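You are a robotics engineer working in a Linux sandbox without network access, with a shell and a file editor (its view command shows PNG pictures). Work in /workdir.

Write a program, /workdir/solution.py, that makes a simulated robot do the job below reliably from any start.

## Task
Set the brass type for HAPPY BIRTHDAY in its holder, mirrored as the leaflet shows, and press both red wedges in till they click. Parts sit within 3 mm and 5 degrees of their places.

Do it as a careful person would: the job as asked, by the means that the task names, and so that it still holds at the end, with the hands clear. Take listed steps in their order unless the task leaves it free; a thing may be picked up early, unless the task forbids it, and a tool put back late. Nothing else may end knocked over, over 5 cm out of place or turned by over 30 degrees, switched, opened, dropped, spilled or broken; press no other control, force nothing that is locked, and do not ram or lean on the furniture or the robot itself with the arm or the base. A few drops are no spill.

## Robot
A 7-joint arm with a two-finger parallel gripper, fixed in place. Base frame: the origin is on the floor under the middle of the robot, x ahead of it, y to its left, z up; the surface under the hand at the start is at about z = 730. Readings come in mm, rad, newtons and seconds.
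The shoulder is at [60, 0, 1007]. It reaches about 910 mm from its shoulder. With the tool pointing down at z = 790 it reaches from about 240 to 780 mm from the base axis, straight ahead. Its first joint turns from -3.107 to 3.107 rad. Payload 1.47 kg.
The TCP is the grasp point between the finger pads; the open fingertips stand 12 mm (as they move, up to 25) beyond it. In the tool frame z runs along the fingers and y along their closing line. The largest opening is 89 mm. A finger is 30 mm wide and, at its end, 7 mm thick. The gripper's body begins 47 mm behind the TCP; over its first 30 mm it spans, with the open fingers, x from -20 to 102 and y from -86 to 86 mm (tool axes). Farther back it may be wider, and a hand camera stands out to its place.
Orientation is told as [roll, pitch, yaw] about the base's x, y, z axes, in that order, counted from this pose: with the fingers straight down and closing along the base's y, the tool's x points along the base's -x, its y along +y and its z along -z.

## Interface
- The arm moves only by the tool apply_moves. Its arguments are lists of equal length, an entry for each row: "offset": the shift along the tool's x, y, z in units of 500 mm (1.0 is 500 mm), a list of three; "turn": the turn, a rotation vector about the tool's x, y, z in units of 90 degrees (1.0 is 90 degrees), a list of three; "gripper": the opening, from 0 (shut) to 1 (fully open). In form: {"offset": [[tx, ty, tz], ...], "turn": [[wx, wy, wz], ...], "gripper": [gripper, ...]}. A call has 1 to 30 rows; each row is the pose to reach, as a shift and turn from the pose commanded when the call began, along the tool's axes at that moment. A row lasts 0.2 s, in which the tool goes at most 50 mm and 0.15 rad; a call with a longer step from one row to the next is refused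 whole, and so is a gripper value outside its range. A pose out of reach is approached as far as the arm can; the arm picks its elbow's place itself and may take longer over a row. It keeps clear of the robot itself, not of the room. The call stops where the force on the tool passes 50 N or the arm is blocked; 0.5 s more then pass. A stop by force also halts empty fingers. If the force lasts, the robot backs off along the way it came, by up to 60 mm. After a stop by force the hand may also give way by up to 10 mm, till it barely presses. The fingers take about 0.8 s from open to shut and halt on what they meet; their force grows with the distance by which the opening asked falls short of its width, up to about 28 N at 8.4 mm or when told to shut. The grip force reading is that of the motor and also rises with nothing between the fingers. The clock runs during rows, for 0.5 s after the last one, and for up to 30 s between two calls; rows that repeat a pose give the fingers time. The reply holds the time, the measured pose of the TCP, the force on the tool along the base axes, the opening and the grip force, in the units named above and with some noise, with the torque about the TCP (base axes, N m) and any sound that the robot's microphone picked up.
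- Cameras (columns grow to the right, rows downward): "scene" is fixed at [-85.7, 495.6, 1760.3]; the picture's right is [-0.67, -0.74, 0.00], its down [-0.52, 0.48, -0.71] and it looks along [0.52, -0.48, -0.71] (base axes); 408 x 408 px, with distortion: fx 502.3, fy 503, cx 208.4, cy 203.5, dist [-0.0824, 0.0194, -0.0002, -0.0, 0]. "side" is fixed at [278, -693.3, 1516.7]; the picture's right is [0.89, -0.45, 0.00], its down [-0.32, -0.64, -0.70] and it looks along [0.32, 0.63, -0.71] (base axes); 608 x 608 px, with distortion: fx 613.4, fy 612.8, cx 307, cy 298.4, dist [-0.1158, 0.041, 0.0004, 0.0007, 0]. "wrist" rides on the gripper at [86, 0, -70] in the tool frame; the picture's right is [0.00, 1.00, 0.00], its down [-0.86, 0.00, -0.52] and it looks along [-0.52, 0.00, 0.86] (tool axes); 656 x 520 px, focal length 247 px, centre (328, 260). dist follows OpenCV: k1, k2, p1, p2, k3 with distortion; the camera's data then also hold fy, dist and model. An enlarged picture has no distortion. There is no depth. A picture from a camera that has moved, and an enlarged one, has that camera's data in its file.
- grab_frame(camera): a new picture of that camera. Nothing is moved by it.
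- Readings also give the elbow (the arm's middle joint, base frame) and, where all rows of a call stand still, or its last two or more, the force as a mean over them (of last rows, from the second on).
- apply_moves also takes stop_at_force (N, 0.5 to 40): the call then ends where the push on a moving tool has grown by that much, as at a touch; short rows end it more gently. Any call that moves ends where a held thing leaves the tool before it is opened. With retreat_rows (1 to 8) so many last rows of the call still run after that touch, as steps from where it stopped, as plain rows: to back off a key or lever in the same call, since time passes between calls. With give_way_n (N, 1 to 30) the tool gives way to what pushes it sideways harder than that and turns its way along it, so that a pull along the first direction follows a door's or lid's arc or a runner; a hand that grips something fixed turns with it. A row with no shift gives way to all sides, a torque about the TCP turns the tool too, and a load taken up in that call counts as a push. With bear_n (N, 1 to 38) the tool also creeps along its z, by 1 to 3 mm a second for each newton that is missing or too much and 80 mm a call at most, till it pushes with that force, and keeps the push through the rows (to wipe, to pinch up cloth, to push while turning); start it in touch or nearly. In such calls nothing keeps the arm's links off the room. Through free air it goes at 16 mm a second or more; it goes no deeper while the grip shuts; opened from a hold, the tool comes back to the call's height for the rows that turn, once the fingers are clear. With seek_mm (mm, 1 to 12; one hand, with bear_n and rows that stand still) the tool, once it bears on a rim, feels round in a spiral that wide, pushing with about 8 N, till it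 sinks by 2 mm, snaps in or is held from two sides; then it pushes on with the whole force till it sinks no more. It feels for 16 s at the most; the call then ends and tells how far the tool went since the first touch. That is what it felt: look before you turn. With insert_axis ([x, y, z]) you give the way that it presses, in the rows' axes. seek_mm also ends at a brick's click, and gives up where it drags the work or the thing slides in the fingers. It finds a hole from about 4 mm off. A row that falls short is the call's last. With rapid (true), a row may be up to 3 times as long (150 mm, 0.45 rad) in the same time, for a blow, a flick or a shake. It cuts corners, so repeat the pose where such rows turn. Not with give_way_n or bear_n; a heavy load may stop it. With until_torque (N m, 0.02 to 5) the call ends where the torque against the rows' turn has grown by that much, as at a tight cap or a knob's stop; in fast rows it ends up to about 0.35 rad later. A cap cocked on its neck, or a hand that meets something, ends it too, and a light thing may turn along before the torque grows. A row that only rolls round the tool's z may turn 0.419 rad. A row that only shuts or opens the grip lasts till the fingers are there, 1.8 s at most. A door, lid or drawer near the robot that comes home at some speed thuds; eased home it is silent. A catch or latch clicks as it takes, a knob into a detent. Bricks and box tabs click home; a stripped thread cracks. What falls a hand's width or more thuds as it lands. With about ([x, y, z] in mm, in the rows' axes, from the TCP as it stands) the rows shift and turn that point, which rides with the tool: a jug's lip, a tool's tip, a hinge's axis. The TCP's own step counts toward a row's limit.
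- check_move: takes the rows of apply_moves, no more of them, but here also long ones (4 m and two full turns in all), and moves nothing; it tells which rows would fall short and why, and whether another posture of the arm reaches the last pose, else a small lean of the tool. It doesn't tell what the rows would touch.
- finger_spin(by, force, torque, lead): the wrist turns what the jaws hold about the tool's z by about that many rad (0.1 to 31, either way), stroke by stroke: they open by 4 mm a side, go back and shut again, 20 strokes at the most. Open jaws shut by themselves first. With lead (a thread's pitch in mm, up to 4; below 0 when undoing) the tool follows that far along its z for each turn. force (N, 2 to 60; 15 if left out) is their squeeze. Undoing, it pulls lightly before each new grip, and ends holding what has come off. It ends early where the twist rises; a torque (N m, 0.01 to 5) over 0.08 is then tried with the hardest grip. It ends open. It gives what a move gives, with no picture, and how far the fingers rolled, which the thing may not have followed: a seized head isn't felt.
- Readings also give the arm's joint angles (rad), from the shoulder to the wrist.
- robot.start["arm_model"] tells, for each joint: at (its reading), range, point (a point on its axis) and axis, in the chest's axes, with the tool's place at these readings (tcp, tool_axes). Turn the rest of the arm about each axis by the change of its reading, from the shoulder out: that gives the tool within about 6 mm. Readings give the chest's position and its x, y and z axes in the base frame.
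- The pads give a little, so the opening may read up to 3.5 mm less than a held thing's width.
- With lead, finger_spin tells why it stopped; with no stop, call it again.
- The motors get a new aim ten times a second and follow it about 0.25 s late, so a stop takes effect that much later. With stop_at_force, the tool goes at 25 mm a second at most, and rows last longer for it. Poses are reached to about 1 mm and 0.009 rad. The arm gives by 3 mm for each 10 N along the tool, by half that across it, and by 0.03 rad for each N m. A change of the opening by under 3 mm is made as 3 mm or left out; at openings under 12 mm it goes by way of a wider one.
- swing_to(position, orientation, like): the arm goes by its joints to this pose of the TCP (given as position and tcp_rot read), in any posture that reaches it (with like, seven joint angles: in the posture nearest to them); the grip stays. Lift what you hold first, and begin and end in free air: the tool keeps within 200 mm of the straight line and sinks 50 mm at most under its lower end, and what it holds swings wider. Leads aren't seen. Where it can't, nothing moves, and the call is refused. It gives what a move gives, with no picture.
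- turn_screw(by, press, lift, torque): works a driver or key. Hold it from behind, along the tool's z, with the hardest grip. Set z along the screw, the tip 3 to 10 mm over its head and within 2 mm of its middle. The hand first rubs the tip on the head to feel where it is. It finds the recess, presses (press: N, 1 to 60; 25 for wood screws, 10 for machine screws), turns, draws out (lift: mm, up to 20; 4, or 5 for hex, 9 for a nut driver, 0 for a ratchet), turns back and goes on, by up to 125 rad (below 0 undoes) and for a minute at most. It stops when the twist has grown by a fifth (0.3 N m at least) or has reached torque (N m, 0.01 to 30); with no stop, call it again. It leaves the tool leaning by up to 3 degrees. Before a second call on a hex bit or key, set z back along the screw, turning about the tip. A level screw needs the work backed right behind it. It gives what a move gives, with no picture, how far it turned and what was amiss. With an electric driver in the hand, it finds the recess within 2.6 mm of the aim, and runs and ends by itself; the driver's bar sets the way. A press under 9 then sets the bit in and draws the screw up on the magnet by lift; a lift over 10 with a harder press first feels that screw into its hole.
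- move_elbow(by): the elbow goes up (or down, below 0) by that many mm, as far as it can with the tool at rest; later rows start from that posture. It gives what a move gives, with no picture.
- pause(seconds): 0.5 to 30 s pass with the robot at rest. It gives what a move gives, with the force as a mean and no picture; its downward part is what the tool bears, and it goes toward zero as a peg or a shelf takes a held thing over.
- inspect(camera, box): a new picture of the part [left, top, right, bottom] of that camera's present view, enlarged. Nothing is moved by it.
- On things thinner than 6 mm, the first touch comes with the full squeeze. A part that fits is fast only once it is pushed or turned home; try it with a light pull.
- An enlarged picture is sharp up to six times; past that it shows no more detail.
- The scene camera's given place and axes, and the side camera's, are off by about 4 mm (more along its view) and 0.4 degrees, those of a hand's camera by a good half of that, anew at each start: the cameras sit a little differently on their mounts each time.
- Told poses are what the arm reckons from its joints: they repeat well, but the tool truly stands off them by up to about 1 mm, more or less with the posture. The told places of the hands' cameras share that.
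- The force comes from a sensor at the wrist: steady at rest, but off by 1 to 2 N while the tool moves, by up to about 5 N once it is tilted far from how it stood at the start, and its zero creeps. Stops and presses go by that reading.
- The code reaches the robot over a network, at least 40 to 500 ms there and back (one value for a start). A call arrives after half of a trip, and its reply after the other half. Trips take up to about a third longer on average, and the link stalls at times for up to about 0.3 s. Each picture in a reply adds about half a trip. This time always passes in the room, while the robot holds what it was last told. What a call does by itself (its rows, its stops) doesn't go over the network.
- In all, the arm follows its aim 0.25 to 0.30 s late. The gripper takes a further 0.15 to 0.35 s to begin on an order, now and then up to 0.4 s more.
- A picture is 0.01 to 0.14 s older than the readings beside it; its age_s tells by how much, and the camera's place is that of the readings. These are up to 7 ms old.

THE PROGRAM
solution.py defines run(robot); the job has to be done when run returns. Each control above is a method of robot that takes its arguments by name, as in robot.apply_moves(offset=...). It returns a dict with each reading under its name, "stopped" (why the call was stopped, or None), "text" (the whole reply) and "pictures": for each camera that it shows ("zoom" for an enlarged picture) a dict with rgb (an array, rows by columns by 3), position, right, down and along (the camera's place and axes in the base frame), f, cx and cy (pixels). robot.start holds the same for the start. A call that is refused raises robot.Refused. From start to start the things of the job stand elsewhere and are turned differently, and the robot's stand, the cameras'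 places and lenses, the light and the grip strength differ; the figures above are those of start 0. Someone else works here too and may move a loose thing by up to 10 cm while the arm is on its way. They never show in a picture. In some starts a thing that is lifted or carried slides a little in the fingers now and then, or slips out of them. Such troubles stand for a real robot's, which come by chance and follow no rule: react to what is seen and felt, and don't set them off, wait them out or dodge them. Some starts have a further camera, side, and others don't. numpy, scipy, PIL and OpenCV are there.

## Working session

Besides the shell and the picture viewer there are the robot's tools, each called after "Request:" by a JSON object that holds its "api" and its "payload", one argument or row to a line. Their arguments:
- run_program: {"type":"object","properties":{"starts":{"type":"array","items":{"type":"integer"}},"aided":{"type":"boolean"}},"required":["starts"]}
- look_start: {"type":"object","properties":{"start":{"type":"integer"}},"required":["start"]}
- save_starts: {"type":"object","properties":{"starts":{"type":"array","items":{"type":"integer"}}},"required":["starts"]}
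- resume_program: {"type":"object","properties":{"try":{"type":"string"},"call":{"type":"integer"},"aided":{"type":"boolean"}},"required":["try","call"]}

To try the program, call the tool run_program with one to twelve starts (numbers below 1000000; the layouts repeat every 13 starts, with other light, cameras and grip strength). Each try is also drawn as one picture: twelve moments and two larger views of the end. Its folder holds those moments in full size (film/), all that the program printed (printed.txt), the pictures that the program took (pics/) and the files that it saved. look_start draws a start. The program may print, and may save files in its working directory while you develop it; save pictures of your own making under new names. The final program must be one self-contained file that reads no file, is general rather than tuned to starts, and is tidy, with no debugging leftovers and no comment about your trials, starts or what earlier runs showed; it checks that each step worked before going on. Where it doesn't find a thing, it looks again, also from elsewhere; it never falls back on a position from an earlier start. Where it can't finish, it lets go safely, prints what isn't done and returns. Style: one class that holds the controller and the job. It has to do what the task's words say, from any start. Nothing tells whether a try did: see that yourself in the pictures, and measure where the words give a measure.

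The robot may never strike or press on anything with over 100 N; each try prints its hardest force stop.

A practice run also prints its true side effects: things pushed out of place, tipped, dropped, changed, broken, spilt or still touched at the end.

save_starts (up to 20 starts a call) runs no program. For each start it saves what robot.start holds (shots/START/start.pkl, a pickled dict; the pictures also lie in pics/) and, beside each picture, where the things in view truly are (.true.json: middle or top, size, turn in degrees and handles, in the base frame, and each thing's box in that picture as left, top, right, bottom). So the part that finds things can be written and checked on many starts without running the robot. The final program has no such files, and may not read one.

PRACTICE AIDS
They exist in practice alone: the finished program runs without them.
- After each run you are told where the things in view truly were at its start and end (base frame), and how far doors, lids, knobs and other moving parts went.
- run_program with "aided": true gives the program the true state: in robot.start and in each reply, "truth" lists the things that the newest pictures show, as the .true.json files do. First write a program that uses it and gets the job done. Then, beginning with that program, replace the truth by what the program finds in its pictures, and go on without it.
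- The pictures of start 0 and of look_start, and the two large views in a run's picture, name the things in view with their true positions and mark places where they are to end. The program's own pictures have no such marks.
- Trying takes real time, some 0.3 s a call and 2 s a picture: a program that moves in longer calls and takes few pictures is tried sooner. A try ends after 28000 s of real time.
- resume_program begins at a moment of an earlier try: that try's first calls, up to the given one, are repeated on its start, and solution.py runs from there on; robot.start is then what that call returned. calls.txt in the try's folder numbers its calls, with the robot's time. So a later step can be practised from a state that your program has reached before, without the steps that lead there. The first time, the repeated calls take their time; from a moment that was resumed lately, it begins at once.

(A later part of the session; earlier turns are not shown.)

```bash
cd /workdir; d=$(ls -d runs/* | tail -1); grep -v '^#  ' $d/moves.txt | cut -c1-170
```

```text
1 3.4 swing_to rows=0 {'position': [480.0, 0.0, 1100.0], 'orientation': [0.0, 0.43633231299858233, 3.141592653589793]} p=[ 479.7    0.2 1099.6] F=[0.4 0.5 0.7] w=88.9 q=[
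2 4.5 apply_moves rows=2 {} p=[ 479.7   -0.1 1100. ] F=[0.3 0.4 0.7] w=88.9 q=[ 0.   -0.54  0.    2.31 -0.    0.93  0.01]  
      err [-0.3 -0.1  0. ] [-0.   -0.07 -0.56]
4 7.1 apply_moves rows=7 {} p=[499.3  43.  869.3] F=[0.2 0.3 0.3] w=88.9 q=[ 0.01 -0.08  0.09  2.52 -0.04  0.45  0.13]  
      err [-0.53  0.11 -0.2 ] [ 0.1  -0.17 -0.43]
# cal [ 86.52   1.32 -72.42] [-0.04  0.09  0.35]
7 9.9 apply_moves rows=7 {} p=[ 489.6   42.7 1099.8] F=[0.9 0.3 0.7] w=88.9 q=[ 0.03 -0.5   0.07  2.29 -0.01  0.92  0.1 ]  
      err [-0.23 -0.13  0.3 ] [ 0.18 -0.37 -0.37]
9 12.9 apply_moves rows=9 {} p=[ 405.6 -197.7  948. ] F=[1.3 0.5 0.8] w=88.9 q=[-0.05 -0.57 -0.59  2.73 -0.01  0.46 -0.62]  
      err [-0.76 -0.11 -0.52] [ 0.17 -0.04 -0.32]
15 17.3 apply_moves rows=8 {} p=[398.3  61.  948. ] F=[0.7 0.  0.7] w=88.9 q=[ 0.05 -0.81  0.21  2.95  0.07  0.47  0.19]  
      err [-0.3   0.71 -0.52] [-0.35 -0.14 -0.1 ]
22 21.8 apply_moves rows=7 {} p=[425.2 277.8 948.7] F=[0.7 0.4 0.9] w=88.9 q=[-0.19 -0.39  0.93  2.51 -0.1   0.48  0.84]  
      err [-0.15  0.67  0.18] [ 0.17  0.16 -0.32]
28 25.9 apply_moves rows=6 {} p=[602.5 262.9 963.2] F=[ 0.7 -0.1  0.6] w=88.9 q=[-0.26  0.43  0.89  1.72 -0.56  0.99  0.82]  
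      err [ 0.35 -0.54 -0.1 ] [-0.29  0.13 -0.18]
34 30.0 apply_moves rows=7 {} p=[608.4  45.1 963.5] F=[ 0.3 -0.1  0.3] w=88.9 q=[-0.8   0.17  0.93  2.   -0.23  0.81  0.24]  
      err [-0.05 -0.24  0.2 ] [-0.39 -0.17  0.4 ]
41 34.7 apply_moves rows=7 {} p=[ 580.4 -183.1  963.7] F=[0.4 0.2 0.6] w=88.9 q=[-1.14  0.17  0.81  1.98 -0.06  0.82 -0.32]  
      err [-0.23 -0.25  0.4 ] [ 0.19  0.13 -0.17]
# survey 19 holder [585.08  44.3  757.37] -1.569 board [620.13  44.34 734.87] leaf (array([781.68,  25.62, 730.37]), array([ 0.44, -0.  ,  0.9 ])) 33s .................
# plan * [ 718.1 -208.3  749.7] up[ 0. -0.  1.] q0.89 L0.96 -> SLOT merit 145 w25/33 tilt 0/0 tw -1.1/1.5 g[-0.1  0.  29.6] 0.3s
47 48.5 apply_moves rows=9 {} p=[ 718.3 -208.6  834.3] F=[ 0.1 -0.1  0.3] w=32.5 q=[-0.63  1.04  0.66  0.99 -0.58  1.27 -0.88]  
      err [ 0.3  -0.25  0.08] [ 0.43 -0.13  0.06]
49 50.0 apply_moves rows=2 {} p=[ 718.6 -208.3  819.7] F=[ 0.1 -0.2  0.2] w=32.5 q=[-0.63  1.06  0.64  0.99 -0.59  1.25 -0.87]  
      err [ 0.37 -0.18  0.62] [-0.22  0.2  -0.04]
50 53.1 apply_moves rows=7 {'stop_at_force': 8.0} p=[ 718.  -208.8  778.6] F=[-0.3 -0.1  0. ] w=32.5 q=[-0.63  1.11  0.62  1.02 -0.6   1.18 -0.87]  
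      err [-0.17 -0.62 -0.48] [-0.22  0.2  -0.04]
51 54.7 apply_moves rows=2 {} p=[ 718.1 -208.7  778.7] F=[ 0.  -0.1  0.4] w=25.2 q=[-0.63  1.11  0.62  1.02 -0.6   1.18 -0.87]  
      err [-0.07 -0.52 -0.38] [-0.07  0.06 -0.04]
52 56.3 apply_moves rows=4 {} p=[ 718.1 -208.2  824. ] F=[ 0.2 -0.1 -1.3] w=25.2 q=[-0.62  1.04  0.63  1.   -0.57  1.25 -0.88]  
      err [-0.07 -0.02 -0.08] [-0.22  0.2   0.16]
53 61.5 apply_moves rows=22 {} p=[607.1 -27.7 816.9] F=[ 0.3 -0.1 -1.3] w=25.2 q=[-0.4   0.47  0.38  1.9  -0.24  0.81  1.68]  
      err [-0.26 -0.84 -0.32] [ 0.   -0.2   0.04]
55 65.0 apply_moves rows=11 {} p=[399.9   0.3 804.2] F=[ 0.1  0.  -1.2] w=25.2 q=[-0.51 -0.12  0.53  2.7   0.13  0.55  0.6 ]  
      err [ 0.26  0.03 -0.24] [ 0.16 -0.13 -0.05]
# TROUBLE RuntimeError('something lies where nothing was')
# end
```

```bash
cd /workdir && ls && wc -l src/*.py && cat src/a_head.py src/b_arm.py
```

```text
build.py
data
dev
pics
runs
shots
solution.py
src
start0
sub.py
tr.py
  236 src/a_head.py
  134 src/b_arm.py
   65 src/c_eye.py
  247 src/d_fit.py
  226 src/e_scene.py
  135 src/f_plan.py
  136 src/g_job.py
 1179 total
"""Sets the brass type for HAPPY BIRTHDAY in its holder and locks both rows with the red wedges.

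Lengths are in mm and poses are 4x4 matrices in the base frame. In a part's own frame x runs along
its row, y points to the head of its letter and z to its face. The holder's frame has the same axes
as the parts that are set in it, and lies in the middle of its rim.
"""
import itertools
from types import SimpleNamespace as Record

import cv2
import numpy as np
from scipy.spatial.transform import Rotation

ROWS = ("*HAPPY*", "BIRTHDAY")
WEDGE = "wedge"

# Body width and mirrored outline (in 0.1 mm, counters after the bars) of each kind of type.
GLYPHS = {
    "*": (27.2, "113,0 47,19 80,80 19,47 0,113 -19,47 -80,80 -47,19 -113,0 -47,-19 -80,-80 -19,-47 "
                "0,-113 19,-47 80,-80 47,-19"),
    "A": (21.5, "-20,102 -85,-83 -100,-89 -100,-102 -17,-102 -17,-89 -37,-84 -21,-37 49,-37 64,-84 "
                "43,-88 43,-102 100,-102 100,-89 86,-83 22,102 | 13,65 41,-15 -14,-15"),
    "B": (19.5, "89,102 -24,102 -49,96 -68,83 -76,67 -76,42 -66,24 -46,8 -78,-7 -89,-28 -89,-58 "
                "-73,-85 -57,-94 -27,-102 89,-102 89,-88 65,-83 65,84 89,89 | 19,-5 19,-82 -15,-82 "
                "-37,-69 -41,-45 -37,-18 -20,-5 | 18,82 18,17 -15,17 -27,34 -27,67 -11,82"),
    "D": (20.7, "96,102 -17,102 -51,92 -74,75 -92,40 -97,-2 -92,-40 -67,-82 -41,-97 -17,-102 96,-102 "
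                "96,-89 73,-83 73,84 96,89 | 25,82 25,-81 -13,-81 -32,-69 -42,-49 -46,-14 -46,30 "
                "-36,57 -23,72 -6,82"),
    "E": (17.9, "82,102 -72,102 -72,50 -55,50 -51,82 15,82 15,13 -28,13 -32,33 -48,33 -48,-29 -33,-29 "
                "-27,-8 15,-8 15,-81 -59,-81 -67,-44 -83,-44 -79,-102 82,-102 82,-88 60,-83 60,84 82,89"),
    "H": (20.9, "-97,102 -97,89 -76,84 -76,-84 -97,-89 -97,-102 -11,-102 -11,-89 -32,-84 -32,-7 32,-7 "
                "32,-84 11,-89 11,-102 97,-102 97,-89 76,-84 76,84 97,89 97,102 11,102 11,89 32,84 "
                "32,13 -32,13 -32,84 -11,89 -11,102"),
    "I": (12.0, "-53,102 -53,89 -27,84 -27,-84 -53,-89 -53,-102 53,-102 53,-89 27,-84 27,84 53,89 53,102"),
    "K": (21.5, "-83,102 -83,90 -61,83 -10,27 -84,-84 -98,-88 -98,-102 -41,-102 21,-7 34,-20 34,-84 "
                "11,-89 11,-102 98,-102 98,-89 76,-84 76,84 98,89 98,102 13,102 13,89 34,84 34,9 "
                "-37,85 -24,89 -24,102"),
    "P": (18.3, "85,102 -32,102 -60,91 -78,73 -85,50 -83,17 -64,-10 -43,-21 12,-22 12,-84 -20,-89 "
                "-20,-102 83,-102 83,-89 61,-84 61,84 85,89 | 12,82 12,-3 -19,0 -34,20 -34,61 -26,75 "
                "-11,82"),
    "R": (19.9, "92,102 -5,102 -32,96 -51,83 -62,59 -62,28 -55,8 -32,-15 -73,-82 -92,-89 -92,-102 "
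                "-36,-102 11,-16 29,-16 29,-84 9,-89 9,-102 92,-102 92,-89 72,-84 72,84 92,89 | -6,81 "
                "28,81 28,4 0,4 -17,17 -21,48 -16,72"),
    "T": (19.0, "-89,102 -89,44 -73,44 -68,81 -22,81 -22,-84 -50,-89 -50,-102 50,-102 50,-89 22,-84 "
                "22,81 68,81 73,44 89,44 89,102"),
    "Y": (20.4, "97,102 2,102 2,89 24,84 -15,8 -53,84 -32,89 -32,102 -97,102 -97,89 -77,83 -25,-22 "
                "-25,-84 -54,-89 -54,-102 49,-102 49,-89 21,-84 21,-24 76,83 97,89"),
}
TYPE_HALF_DEPTH, TYPE_HALF_HEIGHT, RELIEF = 12.5, 10.3, 2.6
WEDGE_LEVELS = ((-10, 3.85, 11.5), (-3.1, 6.85, 12.5), (9, 6.85, 12.5), (10, 5.85, 11.5))

TABLE_GUESS = 730.0
BOARD_HALF = np.array([330.0, 125.0, 4.5])
HOLDER_HALF = np.array([95.0, 43.2, 9.0])
CHANNEL_HALF, CHANNEL_DEPTH, ROW_OFFSET = (85.0, 13.15), 12.0, 22.15
LEAFLET_HALF_WIDTH, LEAFLET_HEIGHT, LEAFLET_LEAN = 210.0, 300.0, 25.0
WOOD_MINUS_MAT = np.array([0.35, -0.09], np.float32)

FULL_OPENING = 89.0
HOVER = 55.0

UP = np.array([0.0, 0.0, 1.0])
DOWNWARD = np.diag([-1.0, 1.0, -1.0])
CORNERS = np.array(list(itertools.product((-1.0, 1.0), repeat=3)))
QUARTER_TURNS = Rotation.create_group("O").as_matrix().round()
BENCH_GRID = np.stack(np.meshgrid(np.arange(100.0, 1000, 4), np.arange(-800.0, 800, 4), 0.0, indexing="ij"), -1)[:, :, 0]


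def unit(v):
    return v / np.maximum(np.linalg.norm(v, axis=-1, keepdims=True), 1e-9)


def ramp(x, zero, one):
    return np.clip((x - zero) / (one - zero), 0, 1)


def rot(vector):
    return Rotation.from_rotvec(vector).as_matrix()


def spin(axis, degrees):
    return rot(np.eye(3)[axis] * np.radians(degrees))


def rotvec(R):
    return Rotation.from_matrix(R).as_rotvec()


def pose(R=np.eye(3), p=(0, 0, 0)):
    T = np.eye(4)
    T[:3, :3], T[:3, 3] = R, p
    return T


def shifted(T, by):
    return pose(T[:3, :3], T[:3, 3] + by)


def inv(T):
    return pose(T[:3, :3].T, -T[:3, :3].T @ T[:3, 3])


def moved(T, points):
    return np.asarray(points, float) @ T[:3, :3].T + T[:3, 3]


def attitude(yaw, tilt=0.0):
    """Tool axes; at yaw 180 the camera is on the far side, and a positive tilt lifts that side."""
    return spin(2, yaw) @ spin(1, tilt) @ DOWNWARD


def difference(A, B):
    """The distance and the angle in degrees between two poses."""
    return np.linalg.norm(A[:3, 3] - B[:3, 3]), np.degrees(np.linalg.norm(rotvec(A[:3, :3].T @ B[:3, :3])))


def turn_between(a, b):
    axis = np.cross(a, b)
    return rot(unit(axis) * np.arctan2(np.linalg.norm(axis), a @ b))


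def box(low, high):
    """A box as the matrix that maps CORNERS to its corners."""
    return pose(np.diag(np.abs(np.subtract(high, low)) / 2), np.add(high, low) / 2)


def gaps(movers, obstacles, shifts=np.zeros((1, 3))):
    """The least distance between two sets of boxes for each shift of the first, by separating axes."""
    a, b = np.broadcast_arrays(movers[:, None, :3, :3].swapaxes(2, 3), obstacles[None, :, :3, :3].swapaxes(2, 3))
    edges = np.concatenate([a, b], 2).reshape(-1, 6, 3)
    across = np.cross(edges[:, :3, None], edges[:, None, 3:]).reshape(-1, 9, 3) + 1e-6
    axes = unit(np.concatenate([edges, across], 1))
    extent = np.abs(axes @ edges.swapaxes(1, 2)).sum(2)
    apart = axes @ (movers[:, None, :3, 3] - obstacles[None, :, :3, 3]).reshape(-1, 3, 1)
    nominal = (np.abs(apart[..., 0]) - extent).max(1)
    near = nominal <= max(nominal.min(), np.linalg.norm(shifts, axis=1).max() + 20)
    return (np.abs(apart[near] + axes[near] @ shifts.T) - extent[near, :, None]).max(1).min(0)


def fingertip(opening):
    """How far the fingers reach beyond the TCP."""
    return np.sqrt(55 ** 2 - (opening / 2 - 9.035) ** 2) - 30.04


def fingers(narrow, wide):
    """The space that the fingers sweep between two openings, as boxes in the tool frame."""
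    tip, inner, outer = fingertip(narrow), narrow / 2, wide / 2
    links = ((15.2, 7, -25, tip), (8, 14, -25, tip - 8.5), (14, 50, -70, -25))
    return np.array([box((-x, side * inner, back), (x, side * (outer + thickness), front))
                     for x, thickness, back, front in links for side in (1, -1)])


def hand(narrow, wide):
    """The fingers, the gripper's body, the camera with its bracket, and the wrist."""
    camera = pose(spin(1, -31), (91, 0, -82.7)) @ box((-13, -15, -13), (13, 15, 13))
    rest = [box((-37, -52, -150), (37, 52, -47)), box((0, -15, -105), (85, 15, -78)),
            box((-57, -25, -120), (-34, 25, -82)), box((-48, -48, -290), (48, 48, -150))]
    return np.concatenate([fingers(narrow, wide), [camera], rest])


def solid(levels):
    """A convex body from its rectangular sections (z, half x, half y); its top is the last face."""
    points = np.array([(a * x, b * y, z) for z, x, y in levels for a, b in ((1, 1), (-1, 1), (-1, -1), (1, -1))])
    top = len(points) - 4
    sides = [(k + i, k + (i + 1) % 4, k + 4 + (i + 1) % 4, k + 4 + i) for k in range(0, top, 4) for i in range(4)]
    faces = np.array([(3, 2, 1, 0)] + sides + [range(top, top + 4)])
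    owner = {(face[i], face[(i + 1) % 4]): k for k, face in enumerate(faces) for i in range(4)}
    edges = np.array([edge for edge in owner if edge[0] < edge[1]])
    left, right = np.array([(owner[a, b], owner[b, a]) for a, b in edges]).T
    normals = unit(np.cross(points[faces[:, 2]] - points[faces[:, 0]], points[faces[:, 3]] - points[faces[:, 1]]))
    return Record(points=points, faces=faces, edges=edges, left=left, right=right, normals=normals)


def new_part(label, T, half=None):
    """A wedge, a piece of type, or (label None) a piece of type that has not been read yet."""
    if label == WEDGE:
        body = solid(WEDGE_LEVELS)
    else:
        x, y, z = half if label is None else (GLYPHS[label][0] / 2, TYPE_HALF_DEPTH, TYPE_HALF_HEIGHT)
        body = solid([(-z, x - 1, y - 1), (1 - z, x, y), (z, x, y)])
    half = body.points.max(0)
    return Record(label=label, pose=T, body=body, half=half, hull=box(-half, half + UP * RELIEF * (label in GLYPHS)),
                  paint="red" if label == WEDGE else "brass", score=0.0, likeness=None,
                  flat=False, staged=False, studied=False)


def outlines(label):
    return [np.array([p.split(",") for p in ring.split()], float) / 10 for ring in GLYPHS[label][1].split("|")]


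def pieces(segments, length):
    """Cuts line segments into pieces of about the given length."""
    cuts = [np.linspace(a, b, max(1, round(np.linalg.norm(np.subtract(b, a)) / length)) + 1) for a, b in segments]
    return np.array([pair for cut in cuts for pair in zip(cut[:-1], cut[1:])]).reshape(-1, 2, 3)


def rim(half_x, half_y, z=0.0):
    ring = np.array([(half_x, half_y, z), (-half_x, half_y, z), (-half_x, -half_y, z), (half_x, -half_y, z)])
    return list(zip(ring, np.roll(ring, -1, 0)))


def silhouette(shape, eye, face_shows=True, least=0.0):
    """The edges that bound a body as seen from a point, and how squarely each face is seen."""
    facing = (unit(eye - shape.points[shape.faces[:, 0]]) * shape.normals).sum(1)
    facing[-1] = facing[-1] if face_shows else -1
    segments, left, right = shape.points[shape.edges], facing[shape.left], facing[shape.right]
    return np.r_[segments[(left > least) & (right <= 0)], segments[(right > least) & (left <= 0), ::-1]], facing


def project(view, points):
    local = (points - view.pose[:3, 3]) @ view.pose[:3, :3]
    return view.centre + view.f * local[..., :2] / np.maximum(local[..., 2:], 1)


def sample(image, pixels):
    grid = pixels.reshape(len(pixels), -1, 2).astype(np.float32)
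    values = cv2.remap(image, grid, None, cv2.INTER_LINEAR, borderMode=cv2.BORDER_REPLICATE)
    return values.reshape(pixels.shape[:-1] + image.shape[2:])


def blank(image, view, boxes, margin=1.5):
    """Zeroes the part of a picture that boxes cover."""
    for B in boxes:
        corners = moved(B, CORNERS * (1 + margin / np.linalg.norm(B[:3, :3], axis=0)))
        if moved(inv(view.pose), corners)[:, 2].max() > 20:
            pixels = project(view, corners).clip(-30000, 30000).round().astype(np.int32)
            cv2.fillConvexPoly(image, cv2.convexHull(pixels), 0)
    return image


def chroma(rgb):
    """Log ratios of red and blue to green, which neither shade nor exposure change."""
    logs = np.log(cv2.GaussianBlur(rgb.astype(np.float32), (0, 0), 0.8) + 4)
    return logs[..., [0, 2]] - logs[..., 1:2]


class Typesetter:
    """The controller and the job. A step that fails raises RuntimeError and is tried afresh."""

    def __init__(self, robot):
        self.robot, self.reading = robot, robot.start
        self.aim, self.opening = self.measured(), FULL_OPENING
        self.arm = {name: np.array(value) for name, value in robot.start["arm_model"].items()}
        self.chest = pose(np.array(robot.start["chest axes"]).T, robot.start["chest position"])
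        self.shoulder = moved(self.chest, self.arm["point"][0])
        self.mount = pose(spin(1, -31.1) @ spin(2, 90), (85.7, 0, -70.2))
        self.rng = np.random.default_rng(0)
        self.stencils = {label: self.stencil(label) for label in GLYPHS}
        self.wood = self.board = self.holder = self.leaflet = None
        self.bench = self.spots = None
        self.parts, self.held, self.grip = [], None, None
        self.slots = self.lay_out()

    # ---------------------------------------------------------------- the arm

    def measured(self):
        return pose(Rotation.from_euler("xyz", self.reading["tcp_rot"]).as_matrix() @ DOWNWARD, self.reading["position"])

    def forward(self, q):
        """The tool's pose, and the joints' places and axes, at given joint angles."""
        T, points, axes = self.chest, [], []
        turns = rot(self.arm["axis"] * (q - self.arm["at"])[:, None])
        for R, point, axis in zip(turns, self.arm["point"], self.arm["axis"]):
            points.append(moved(T, point))
            axes.append(T[:3, :3] @ axis)
            T = T @ pose(R, point - R @ point)
        return T @ pose(self.arm["tool_axes"].T, self.arm["tcp"]), np.array(points), np.array(axes)

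    def bearing(self, p):
        return np.arctan2(p[1] - self.shoulder[1], p[0] - self.shoulder[0])

    def rest_attitude(self, p, z):
        """The tool's axes with the last joint at about the middle of its range."""
        return turn_between(-UP, z) @ attitude(180 + np.degrees(self.bearing(p)))

    def twist(self, T):
        R = self.rest_attitude(T[:3, 3], T[:3, 2]).T @ T[:3, :3]
        return np.arctan2(R[1, 0], R[0, 0])

    def posture(self, T):
        """Joint angles that reach a pose with the elbow up and the wrist in the clear, or None."""
        q = np.array([self.bearing(T[:3, 3]), 0.5, 0, 1.7, 0, 0.9, self.twist(T)])
        low, high = self.arm["range"].T + [[0.1], [-0.1]]
        low[[3, 5]], weight = (0.5, 0.15), np.array([1, 1, 0.2, 1, 1, 1, 1])
        for _ in range(30):
            tool, points, axes = self.forward(q)
            error = np.r_[(T[:3, 3] - tool[:3, 3]) / 300, rotvec(T[:3, :3] @ tool[:3, :3].T)]
            if np.abs(error).max() < 2e-3:
                return q if points[5, 2] > TABLE_GUESS + 120 and abs(q[2]) < 0.6 else None
            J = np.r_[np.cross(axes, tool[:3, 3] - points).T / 300, axes.T] * weight
            step = weight * (J.T @ np.linalg.solve(J @ J.T + 1e-3 * np.eye(6), error))
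            q = np.clip(q + step / max(1, np.abs(step).max() / 0.4), low, high)
        return None

    def reaches(self, *poses):
        return all(self.posture(T) is not None for T in poses)

    def line(self, A, B, step=40.0):
        """Poses along the straight way from A to B that never wind the wrist past its stop."""
        a, b = self.twist(A), self.twist(B)
        lean = np.arccos(np.clip(A[:3, 2] @ B[:3, 2], -1, 1))
        angle = np.hypot(abs(b - a - self.bearing(B[:3, 3]) + self.bearing(A[:3, 3])), lean) + 0.3 * lean
        count = int(np.ceil(max(difference(A, B)[0] / step, angle * 340 / step, 1)))
        path = []
        for s in np.arange(1, count + 1) / count:
            p, z = (1 - s) * A[:3, 3] + s * B[:3, 3], unit((1 - s) * A[:3, 2] + s * B[:3, 2])
            path.append(pose(self.rest_attitude(p, z) @ rot(UP * ((1 - s) * a + s * b)), p))
        return path

    def follow(self, path, opening=None, **options):
        """Runs through poses, one a row; tells whether the last one was reached."""
        self.opening = self.opening if opening is None else opening
        for first in range(0, len(path), 30):
            rows = [inv(self.aim) @ T for T in path[first:first + 30]]
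            self.reading = self.robot.apply_moves(offset=[(T[:3, 3] / 500).tolist() for T in rows],
                                                  turn=[(rotvec(T[:3, :3]) / (np.pi / 2)).tolist() for T in rows],
                                                  gripper=[float(min(self.opening / FULL_OPENING, 1))] * len(rows),
                                                  **options)
            self.aim = self.aim @ rows[-1]
            distance, angle = difference(self.aim, self.measured())
            if self.reading["stopped"] or distance > 4 or angle > 2.5:
                self.aim = self.measured()
                return False
        return True

    def move(self, path, opening=None):
        if not self.follow(path + path[-1:], opening):
            raise RuntimeError(f"the arm stopped on its way ({self.reading['stopped']})")

    def feel(self, goal, force=8.0):
        """Goes straight to a pose, slowly at the end, unless it meets something; tells how far it fell short."""
        way = difference(self.aim, goal)[0]
        near = shifted(goal, (self.aim - goal)[:3, 3] * min(1, 6 / max(way, 1)))
        self.follow(self.line(self.aim, near, 20)[:None if way > 6 else 0] + self.line(near, goal, 2) + [goal], stop_at_force=force)
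        return difference(self.measured(), goal)[0]

    def set_opening(self, opening):
        self.follow([self.aim] * 2, opening)

    def swing(self, T):
        orientation = Rotation.from_matrix(T[:3, :3] @ DOWNWARD).as_euler("xyz")
        self.reading = self.robot.swing_to(position=T[:3, 3].tolist(), orientation=orientation.tolist(),
                                           like=self.posture(T).tolist())
        self.aim = T

    def travel(self, goal, opening=None):
        """Goes to a pose by the shortest way that keeps the hand and its load clear of everything."""
        if self.held is None:
            movers = hand(*sorted((self.reading["width"], self.opening if opening is None else opening)))
        else:
            movers = np.r_[hand(self.reading["width"], self.reading["width"]), [inv(self.grip) @ self.held.hull]]
        obstacles = self.obstacles(self.held)

        def room(T):
            return gaps(T @ movers, obstacles)[0]

        def aside(T, up, inward):
            return shifted(T, up * UP - inward * unit((T[:3, 3] - self.shoulder) * (1, 1, 0)))

        needed = min(room(self.aim), room(goal), 15) - 1
        detours = ((0, 0), (15, 0), (50, 0), (30, 70), (120, 120))
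        for first, last in sorted(itertools.product(detours, repeat=2), key=np.sum):
            stops = [self.aim] + [aside(T, *by) for T, by in ((self.aim, first), (goal, last)) if any(by)] + [goal]
            legs = list(zip(stops, stops[1:]))
            if all(room(T) > needed for leg in legs for T in self.line(*leg, 14)):
                path = [T for leg in legs for T in self.line(*leg) + [leg[1]]]
                if self.reaches(*path[::3]):
                    return self.move(path[:-1], opening)
        raise RuntimeError("no clear way")
```

```bash
cd /workdir && cat src/c_eye.py src/d_fit.py
```

```text
    # ---------------------------------------------------------------- the hand camera

    def picture(self, window=None):
        """A picture of the hand camera, or of a window of it enlarged, placed by the tool's pose."""
        if window is None:
            shot = self.robot.grab_frame(camera="wrist")["pictures"]["wrist"]
        else:
            shot = self.robot.inspect(camera="wrist", box=[int(edge) for edge in window])["pictures"]["zoom"]
        return self.view_of(shot)

    def view_of(self, shot):
        return Record(rgb=shot["rgb"], pose=self.measured() @ self.mount, f=shot["f"],
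                      centre=np.array([shot["cx"], shot["cy"]]) - 0.5)

    def mask(self, view):
        """Marks the part of a picture that the hand does not hide."""
        view.clear = np.pad(np.ones(np.subtract(view.rgb.shape[:2], 2), np.float32), 1)
        view.clear[max(0, int(view.centre[1] + 0.68 * view.f)):] = 0
        blank(view.clear, view, self.measured() @ fingers(self.reading["width"], self.reading["width"]), 0.5)
        return view

    def close_up(self, points):
        """An enlarged picture that holds the given points."""
        whole = self.view_of(self.robot.start["pictures"]["wrist"])
        pixels, size = project(whole, points), np.array(whole.rgb.shape[1::-1])
        low, high = pixels.min(0).clip(0, size - 40), pixels.max(0).clip(40, size)
        return self.mask(self.picture(np.r_[low, high]))

    def mosaic(self, zoom=2.9):
        """The camera's view, enlarged, and sharp wherever it shows brass or red on the bench."""
        plain = self.classify(self.mask(self.picture()))
        paint = np.maximum(plain.brass, plain.red) * self.on_bench(plain)
        rgb = cv2.resize(plain.rgb[:430], None, fx=zoom, fy=zoom)
        view = Record(rgb=rgb, pose=plain.pose, f=plain.f * zoom, centre=(plain.centre + 0.5) * zoom - 0.5)
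        for left, top in itertools.product((0, 215, 430), (0, 160, 260)):
            if paint[top + 70 * (top > 160):top + 170, left:left + 226].sum() > 25:
                tile = self.picture((left, top, left + 226, top + 170))
                scale = view.f / tile.f
                warp = np.c_[np.eye(2) * scale, view.centre - scale * tile.centre]
                sharp = cv2.warpAffine(tile.rgb, warp, rgb.shape[1::-1])
                inside = cv2.warpAffine(np.full(tile.rgb.shape[:2], 255, np.uint8), warp, rgb.shape[1::-1]) == 255
                gain = np.median(rgb[inside][::50] / (sharp[inside][::50] + 0.5), 0)
                rgb[inside] = np.clip(sharp[inside] * gain, 0, 255)
        return self.classify(self.mask(view))

    def eye_at(self, eye, R):
        return pose(R, eye - R @ self.mount[:3, 3])

    def calibrate(self):
        """Finds how the camera sits on its mount from the outlines of the open fingers."""
        edges = np.array([((15.1, 52, 8), (15.1, 52, 2)), ((-9, 45, 12), (9, 45, 12)),
                          ((-16, 45, -22), (-16, 45, 6))])
        edges = pieces(np.r_[edges, edges[:, ::-1] * (1, -1, 1)], 4)
        for aside in (0, 120, -120):
            self.travel(pose(self.board[:3, :3] @ attitude(270, 14), moved(self.board, (aside, -120, 135))), FULL_OPENING)
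            views = [self.classify(self.picture((left, 285, left + 170, 420))) for left in (100, 386)]
            for view in views:
                view.clear = np.pad(np.ones(np.subtract(view.light.shape, 2), np.float32), 1)
            fit = self.align(self.measured(), views, lambda T, view: [(view.light, edges, True)], (6, 4, 2, 1, 0.5, 0.5),
                             (4, 4, 4, 0.015, 0.015, 0.015))
            if fit.match > 0.7:
                self.mount = inv(fit.pose) @ views[0].pose
                return
        raise RuntimeError("the camera does not show the fingers where they belong")

    # ---------------------------------------------------------------- fitting models to pictures

    def classify(self, view):
        """Adds the maps that the fits work on; colours count relative to the board's wood."""
        redder, bluer = cv2.split(chroma(view.rgb) - self.wood)
        view.light = cv2.GaussianBlur(view.rgb.astype(np.float32).mean(2), (0, 0), 0.7)
        view.brass = ramp(-bluer, 0.14, 0.4)
        view.red = ramp(redder, 0.35, 0.6)
        view.grey = ramp(bluer - redder, 0.05, 0.4)
        view.warm = ramp(redder, -0.3, -0.05)
        return view

    def align(self, T, views, marks, reaches, freedom, axes=np.eye(3), drift=0.01):
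        """Moves a model until its edges lie on the edges in the pictures.

        marks(T, view) lists (map, segments in the model's frame, sided); a sided edge has the
        higher values on its left. freedom holds the expected errors of shift and turn along the
        given axes and of stretch, drift that of each picture's own place. The result holds the
        pose, the stretch, each picture's drift in pixels and the share of the edges that match.
        """
        start, x = T, np.zeros(9 + 2 * len(views))
        stiffness = 1 / np.r_[freedom, np.zeros(9 - len(freedom)), np.full(2 * len(views), drift)].clip(1e-5) ** 2
        scales = [view.f / ((T[:3, 3] - view.pose[:3, 3]) @ view.pose[:3, 2]) for view in views]
        match = 0.0
        for reach in reaches:
            rows = []
            for k, (view, scale) in enumerate(zip(views, scales)):
                for image, segments, sided in marks(T, view):
                    if not len(segments):
                        continue
                    local = segments * (1 + x[6:9])
                    ends = project(view, moved(T, local)) + x[9 + 2 * k:11 + 2 * k] * scale
                    normal, miss, weight, found = self.find_edges(view, image, ends, reach * scale, sided)
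                    middle = moved(T, local.mean(1))
                    ray = moved(inv(view.pose), middle)
                    pull = np.c_[normal, -(normal * ray[:, :2]).sum(1) / ray[:, 2]] @ view.pose[:3, :3].T
                    pull *= view.f / scale / ray[:, 2:]
                    slide = np.zeros((len(pull), 2 * len(views)))
                    slide[:, 2 * k:2 * k + 2] = normal
                    rows.append(np.c_[pull @ axes, np.cross(middle - T[:3, 3], pull) @ axes,
                                      pull @ T[:3, :3] * segments.mean(1), slide, miss / scale, weight / scale, found])
            if not rows:
                break
            table = np.concatenate(rows)
            J, (miss, weight, found) = table[:, :-3], table[:, -3:].T
            step = np.zeros_like(x)
            for tolerance in np.maximum(reach / np.arange(1, 7), 0.25):
                trust = 4 * weight * found / (1 + ((miss - J @ step) / tolerance) ** 2) ** 2
                step = np.linalg.solve(J.T @ (J * trust[:, None]) + np.diag(stiffness), J.T @ (trust * miss) - stiffness * x)
            x += step
            T = pose(rot(axes @ x[3:6]) @ start[:3, :3], start[:3, 3] + axes @ x[:3])
            match = (weight * found * np.exp(-((miss - J @ step) / 0.5) ** 2)).sum() / max(weight.sum(), 1e-6)
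        return Record(pose=T, stretch=1 + x[6:9], drifts=x[9:].reshape(-1, 2) * np.c_[scales], match=match)

    @staticmethod
    def find_edges(view, image, ends, reach, sided):
        """For each line piece: its normal, the way to the best edge, its length and the edge's strength."""
        along = ends[:, 1] - ends[:, 0]
        normal = unit(along[:, ::-1] * [1, -1])
        offsets = np.arange(-np.ceil(reach) - 2, np.ceil(reach) + 2.1, 0.5)
        spots = ends[:, :1] + along[:, None] * np.linspace(0.15, 0.85, 5)[:, None]
        profile = sample(image, spots[:, :, None] + normal[:, None, None] * offsets[:, None]).mean(1)
        rise = (profile[:, 4:] - profile[:, :-4]) / np.maximum(profile.mean(1, keepdims=True), 0.5)
        rise, offsets = rise if sided else np.abs(rise), offsets[2:-2]
        peak = np.argmax(rise * np.exp(-0.5 * (offsets / reach) ** 2), 1).clip(1, len(offsets) - 2)
        before, best, after = (rise[np.arange(len(rise)), peak + k] for k in (-1, 0, 1))
        miss = offsets[peak] + 0.25 * np.clip((before - after) / np.minimum(before - 2 * best + after, -1e-6), -2, 2)
        length = np.linalg.norm(along, axis=1) * (sample(view.clear, spots).min(1) > 0.99)
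        return normal, miss, length, ramp(best, 0.03, 0.25)

    @staticmethod
    def part_marks(part, body=True):
        """The edges of a part that can show: its painted outline, its creases and its letter."""
        shape = part.body
        segments = shape.points[shape.edges]
        long = np.linalg.norm(segments[:, 1] - segments[:, 0], axis=1) > 8
        letter = np.zeros((0, 2, 3))
        if part.label in GLYPHS:
            rings = [np.c_[ring, np.full(len(ring), part.half[2] + RELIEF)] for ring in outlines(part.label)]
            letter = pieces([pair for ring in rings for pair in zip(ring, np.roll(ring, -1, 0))], 5)

        def marks(T, view):
            eye = moved(inv(T), view.pose[:3, 3])
            found = [(view.light, letter, True)] if unit(eye - part.half * UP)[2] > 0.25 else []
            if body:
                border, facing = silhouette(shape, eye, part.label == WEDGE, 0 if part.label == WEDGE else 0.25)
                creases = (np.minimum(facing[shape.left], facing[shape.right]) > 0.3) & long
                found += [(getattr(view, part.paint), pieces(border, 7), True),
                          (view.light, pieces(segments[creases], 7), False)]
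            return found
        return marks

    def search(self, place, views, paint, flat):
        """Evolves poses near a place until a body best covers the pictures' unexplained paint."""
        part = new_part(WEDGE if paint == "red" else None, pose(), (10, TYPE_HALF_DEPTH, TYPE_HALF_HEIGHT))
        shape, rng, count = part.body, self.rng, 900
        loops = np.eye(len(shape.faces))[shape.right] - np.eye(len(shape.faces))[shape.left]
        spots = np.linspace(0.125, 0.875, 4, dtype=np.float32)[:, None]
        crops = []
        for view in views:
            zoom = 2 * ((place - view.pose[:3, 3]) @ view.pose[:3, 2]) / view.f
            warp = np.c_[np.eye(2) * zoom, 100 - zoom * project(view, place)]
            evidence = cv2.GaussianBlur(cv2.warpAffine(view.evidence, warp, (200, 200)), (0, 0), 1)
            crops.append(Record(pose=view.pose, f=view.f * zoom, centre=warp @ np.r_[view.centre, 1],
                                sums=np.cumsum(evidence, 1) - evidence / 2))

        def rate(centre, R, width):
            points = (shape.points * np.c_[width, np.ones((len(R), 2))][:, None]) @ R.transpose(0, 2, 1)
            if flat:
                centre[:, 2] = self.level(centre) - points[..., 2].min(1)
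            points += centre[:, None]
            covered = area = 0
            for crop in crops:
                pixels = project(crop, points).astype(np.float32)
                a, b = pixels[:, shape.edges[:, 0]], pixels[:, shape.edges[:, 1]]
                drop = (b - a)[..., 1] / 4
                size = np.maximum(((a + b)[..., 0] / 2 * drop) @ loops, 0)
                sums = sample(crop.sums, a[:, :, None] + (b - a)[:, :, None] * spots).mean(2)
                covered, area = covered + (size > 0) * ((sums * drop) @ loops), area + size
            total = covered.sum(1)
            if paint == "brass":
                total -= 1.5 * covered[:, -1] + 0.5 * area[:, -1]
            sunk = np.maximum(self.level(points, 2) - points[..., 2] - 1, 0)
            return total / len(crops) - 3 * (sunk ** 2).sum(1)

        centre = place + rng.normal(size=(count, 3)) * [7, 7, 5]
        R = rot(UP * rng.uniform(0, 7, (count, 1))) @ rng.choice(QUARTER_TURNS, count) if flat else \
            Rotation.from_quat(rng.normal(size=(count, 4))).as_matrix()
        width = np.ones(count)
        scores = rate(centre, R, width)
        for parents, children, size in [(50, 16, 1)] * 2 + [(24, 24, 0.7)] * 3 + [(10, 40, 0.4)] * 4 + [(4, 70, 0.2)] * 5:
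            chosen = np.repeat(np.argsort(-scores)[:parents], children)
            change = rng.normal(size=(len(chosen), 7)) * size * (rng.random((len(chosen), 7)) < 0.6)
            swapped = rng.random(len(chosen)) < 0.2
            change[::children], swapped[::children] = 0, False
            centre = centre[chosen] + 3 * change[:, :3]
            R = rot(0.15 * change[:, 3:6] * (UP if flat else 1)) @ R[chosen]
            R[swapped] = R[swapped] @ rng.choice(QUARTER_TURNS, swapped.sum())
            width = np.clip(width[chosen] + 0.2 * change[:, 6] * (paint == "brass"), 0.58, 1.38)
            scores = rate(centre, R, width)
            best = scores.reshape(parents, children).argmax(1) + np.arange(parents) * children
            centre, R, width, scores = centre[best], R[best], width[best], scores[best]
        best = scores.argmax()
        return new_part(part.label, pose(R[best], centre[best]), part.half * [width[best], 1, 1])

    @staticmethod
    def face_picture(view, T, height, half, image=None):
        """The plane at a height of the model's frame, drawn at two pixels a mm."""
        x, y = np.meshgrid(np.arange(-half, half + 0.1, 0.5), np.arange(-half, half + 0.1, 0.5))
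        return sample(view.light if image is None else image, project(view, moved(T, np.dstack([x, y, x * 0 + height]))))

    @staticmethod
    def stencil(label):
        image = np.zeros((47 * 8, 47 * 8), np.uint8)
        cv2.fillPoly(image, [(ring * 16 + 187.5).round().astype(np.int32) for ring in outlines(label)], 255)
        margin = max(0, 23 - int(GLYPHS[label][0]))
        image = cv2.resize(image.astype(np.float32), (47, 47), interpolation=cv2.INTER_AREA)
        return cv2.GaussianBlur(image, (0, 0), 0.6)[:, margin:47 - margin]

    @staticmethod
    def facing(view, T):
        return unit(view.pose[:3, 3] - T[:3, 3]) @ T[:3, 2]

    def readings(self, block, views):
        """The likeliest letters on any side of an unread block, as parts."""
        guesses = []
        for turn in QUARTER_TURNS:
            side = block.pose @ pose(turn)
            height = np.abs(turn[:, 2]) @ block.half + RELIEF
            for view in sorted(views, key=lambda v: -self.facing(v, side))[:2]:
                if self.facing(view, side) < 0.35 or self.face_picture(view, side, height - RELIEF, 5, view.brass).mean() > 0.9:
                    continue
                for angle in (-10, 0, 10):
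                    T = side @ pose(spin(2, angle))
                    picture = self.face_picture(view, T, height, 18)
                    for label, stencil in self.stencils.items():
                        _, score, _, corner = cv2.minMaxLoc(cv2.matchTemplate(picture, stencil, cv2.TM_CCOEFF_NORMED))
                        middle = (corner + (np.array(stencil.shape[::-1]) - 1) / 2) / 2 - 18
                        guesses.append((score, label, T @ pose(p=(*middle, height - RELIEF - TYPE_HALF_HEIGHT))))
        best = {label: T for score, label, T in sorted(guesses, key=lambda guess: guess[0]) if score > 0.5}
        ranked = sorted(best, key=lambda label: -max(guess[0] for guess in guesses if guess[1] == label))
        return [new_part(label, best[label]) for label in ranked[:3]]

    def refine(self, part, views, reaches, freedom, axes=np.eye(3), body=True):
        """Fits a part's edges and scores the outcome from 0 to 1."""
        stretch = [0.1 * (part.label is None)] * 3 if len(views) > 1 else []
        fit = self.align(part.pose, views, self.part_marks(part, body), reaches, list(freedom) + stretch, axes,
                         0.4 if len(views) > 1 else 0.01)
        part = new_part(part.label, fit.pose, part.half * fit.stretch)
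        part.score = fit.match
        if part.label in GLYPHS:
            likeness = []
            for view, drift in zip(views, fit.drifts):
                if self.facing(view, part.pose) > 0.35:
                    view = Record(pose=view.pose, f=view.f, centre=view.centre + drift, light=view.light)
                    picture = self.face_picture(view, part.pose, part.half[2] + RELIEF, 11.5)
                    stencil = self.stencils[part.label]
                    margin = (47 - stencil.shape[1]) // 2
                    likeness.append(cv2.matchTemplate(picture[:, margin:47 - margin], stencil, cv2.TM_CCOEFF_NORMED).max())
            part.likeness = np.mean(sorted(likeness)[-2:]) if likeness else None
        return part

    def best_twin(self, part, views, freedom):
        """Tries the turns under which a part looks nearly the same."""
        turns = {WEDGE: ((0, 180), (0, 90), (0, -90)), "H": ((2, 180),), "*": ((2, 45), (2, 90), (2, -45))}
        twins = [self.refine(new_part(part.label, part.pose @ pose(spin(*turn))), views, (2.5, 1.5, 1, 0.7), freedom)
                 for turn in turns.get(part.label, ())]
        return max([part] + twins, key=lambda twin: twin.score + (twin.likeness or 0))

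    def recognise(self, place, views, paint):
        """Finds the pose of the part near a place, and its letter if that shows."""
        views = [view for view in views if self.sees(view, place)]
        free = [3, 3, 3, 0.2, 0.2, 0.2]
        blocks = [self.refine(self.search(place, views, paint, flat), views, (2, 1.2, 0.8), free) for flat in (True, False)]
        blocks.sort(key=lambda block: -block.score)
        part = blocks[0]
        for block in blocks if paint == "brass" else ():
            read = [self.refine(guess, views, (2.5, 1.5, 1, 0.7, 0.7), free) for guess in self.readings(block, views)]
            read = [guess for guess in read if (guess.likeness or 0) > 0.8 and guess.score > 0.45]
            if read:
                part = max(read, key=lambda guess: guess.likeness + guess.score)
                break
        return self.settle(self.best_twin(part, views, free))

    def settle(self, part):
        """Levels a part that plainly rests on one of its sides."""
        axis = np.abs(part.pose[2, :3]).argmax()
        up = part.pose[:3, axis] * np.sign(part.pose[2, axis])
        floors = self.holder[2, 3] - np.array([0, CHANNEL_DEPTH, 2 * HOLDER_HALF[2], 2 * HOLDER_HALF[2] + 2 * BOARD_HALF[2]])
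        drop = min(floors + part.half[axis] - part.pose[2, 3], key=abs)
        part.flat = up[2] > np.cos(np.radians(6)) and abs(drop) < 2.5
        if part.flat:
            part.pose = pose(turn_between(up, UP) @ part.pose[:3, :3], part.pose[:3, 3] + UP * drop)
        return part

    @staticmethod
    def sees(view, point):
        return sample(view.clear, project(view, point + CORNERS * 5)[None]).mean() > 0.7

    def level(self, points, inset=0.0):
        """The height of the mat, the board or the holder's floor under points."""
        height = self.board[2, 3] - BOARD_HALF[2]
        for T, half, step in ((self.board, BOARD_HALF, 2 * BOARD_HALF[2]),
                              (self.holder, HOLDER_HALF, 2 * HOLDER_HALF[2] - CHANNEL_DEPTH)):
            height = height + step * (np.abs((points - T[:3, 3]) @ T[:3, :2]) < half[:2] - inset).all(-1)
        return height
```

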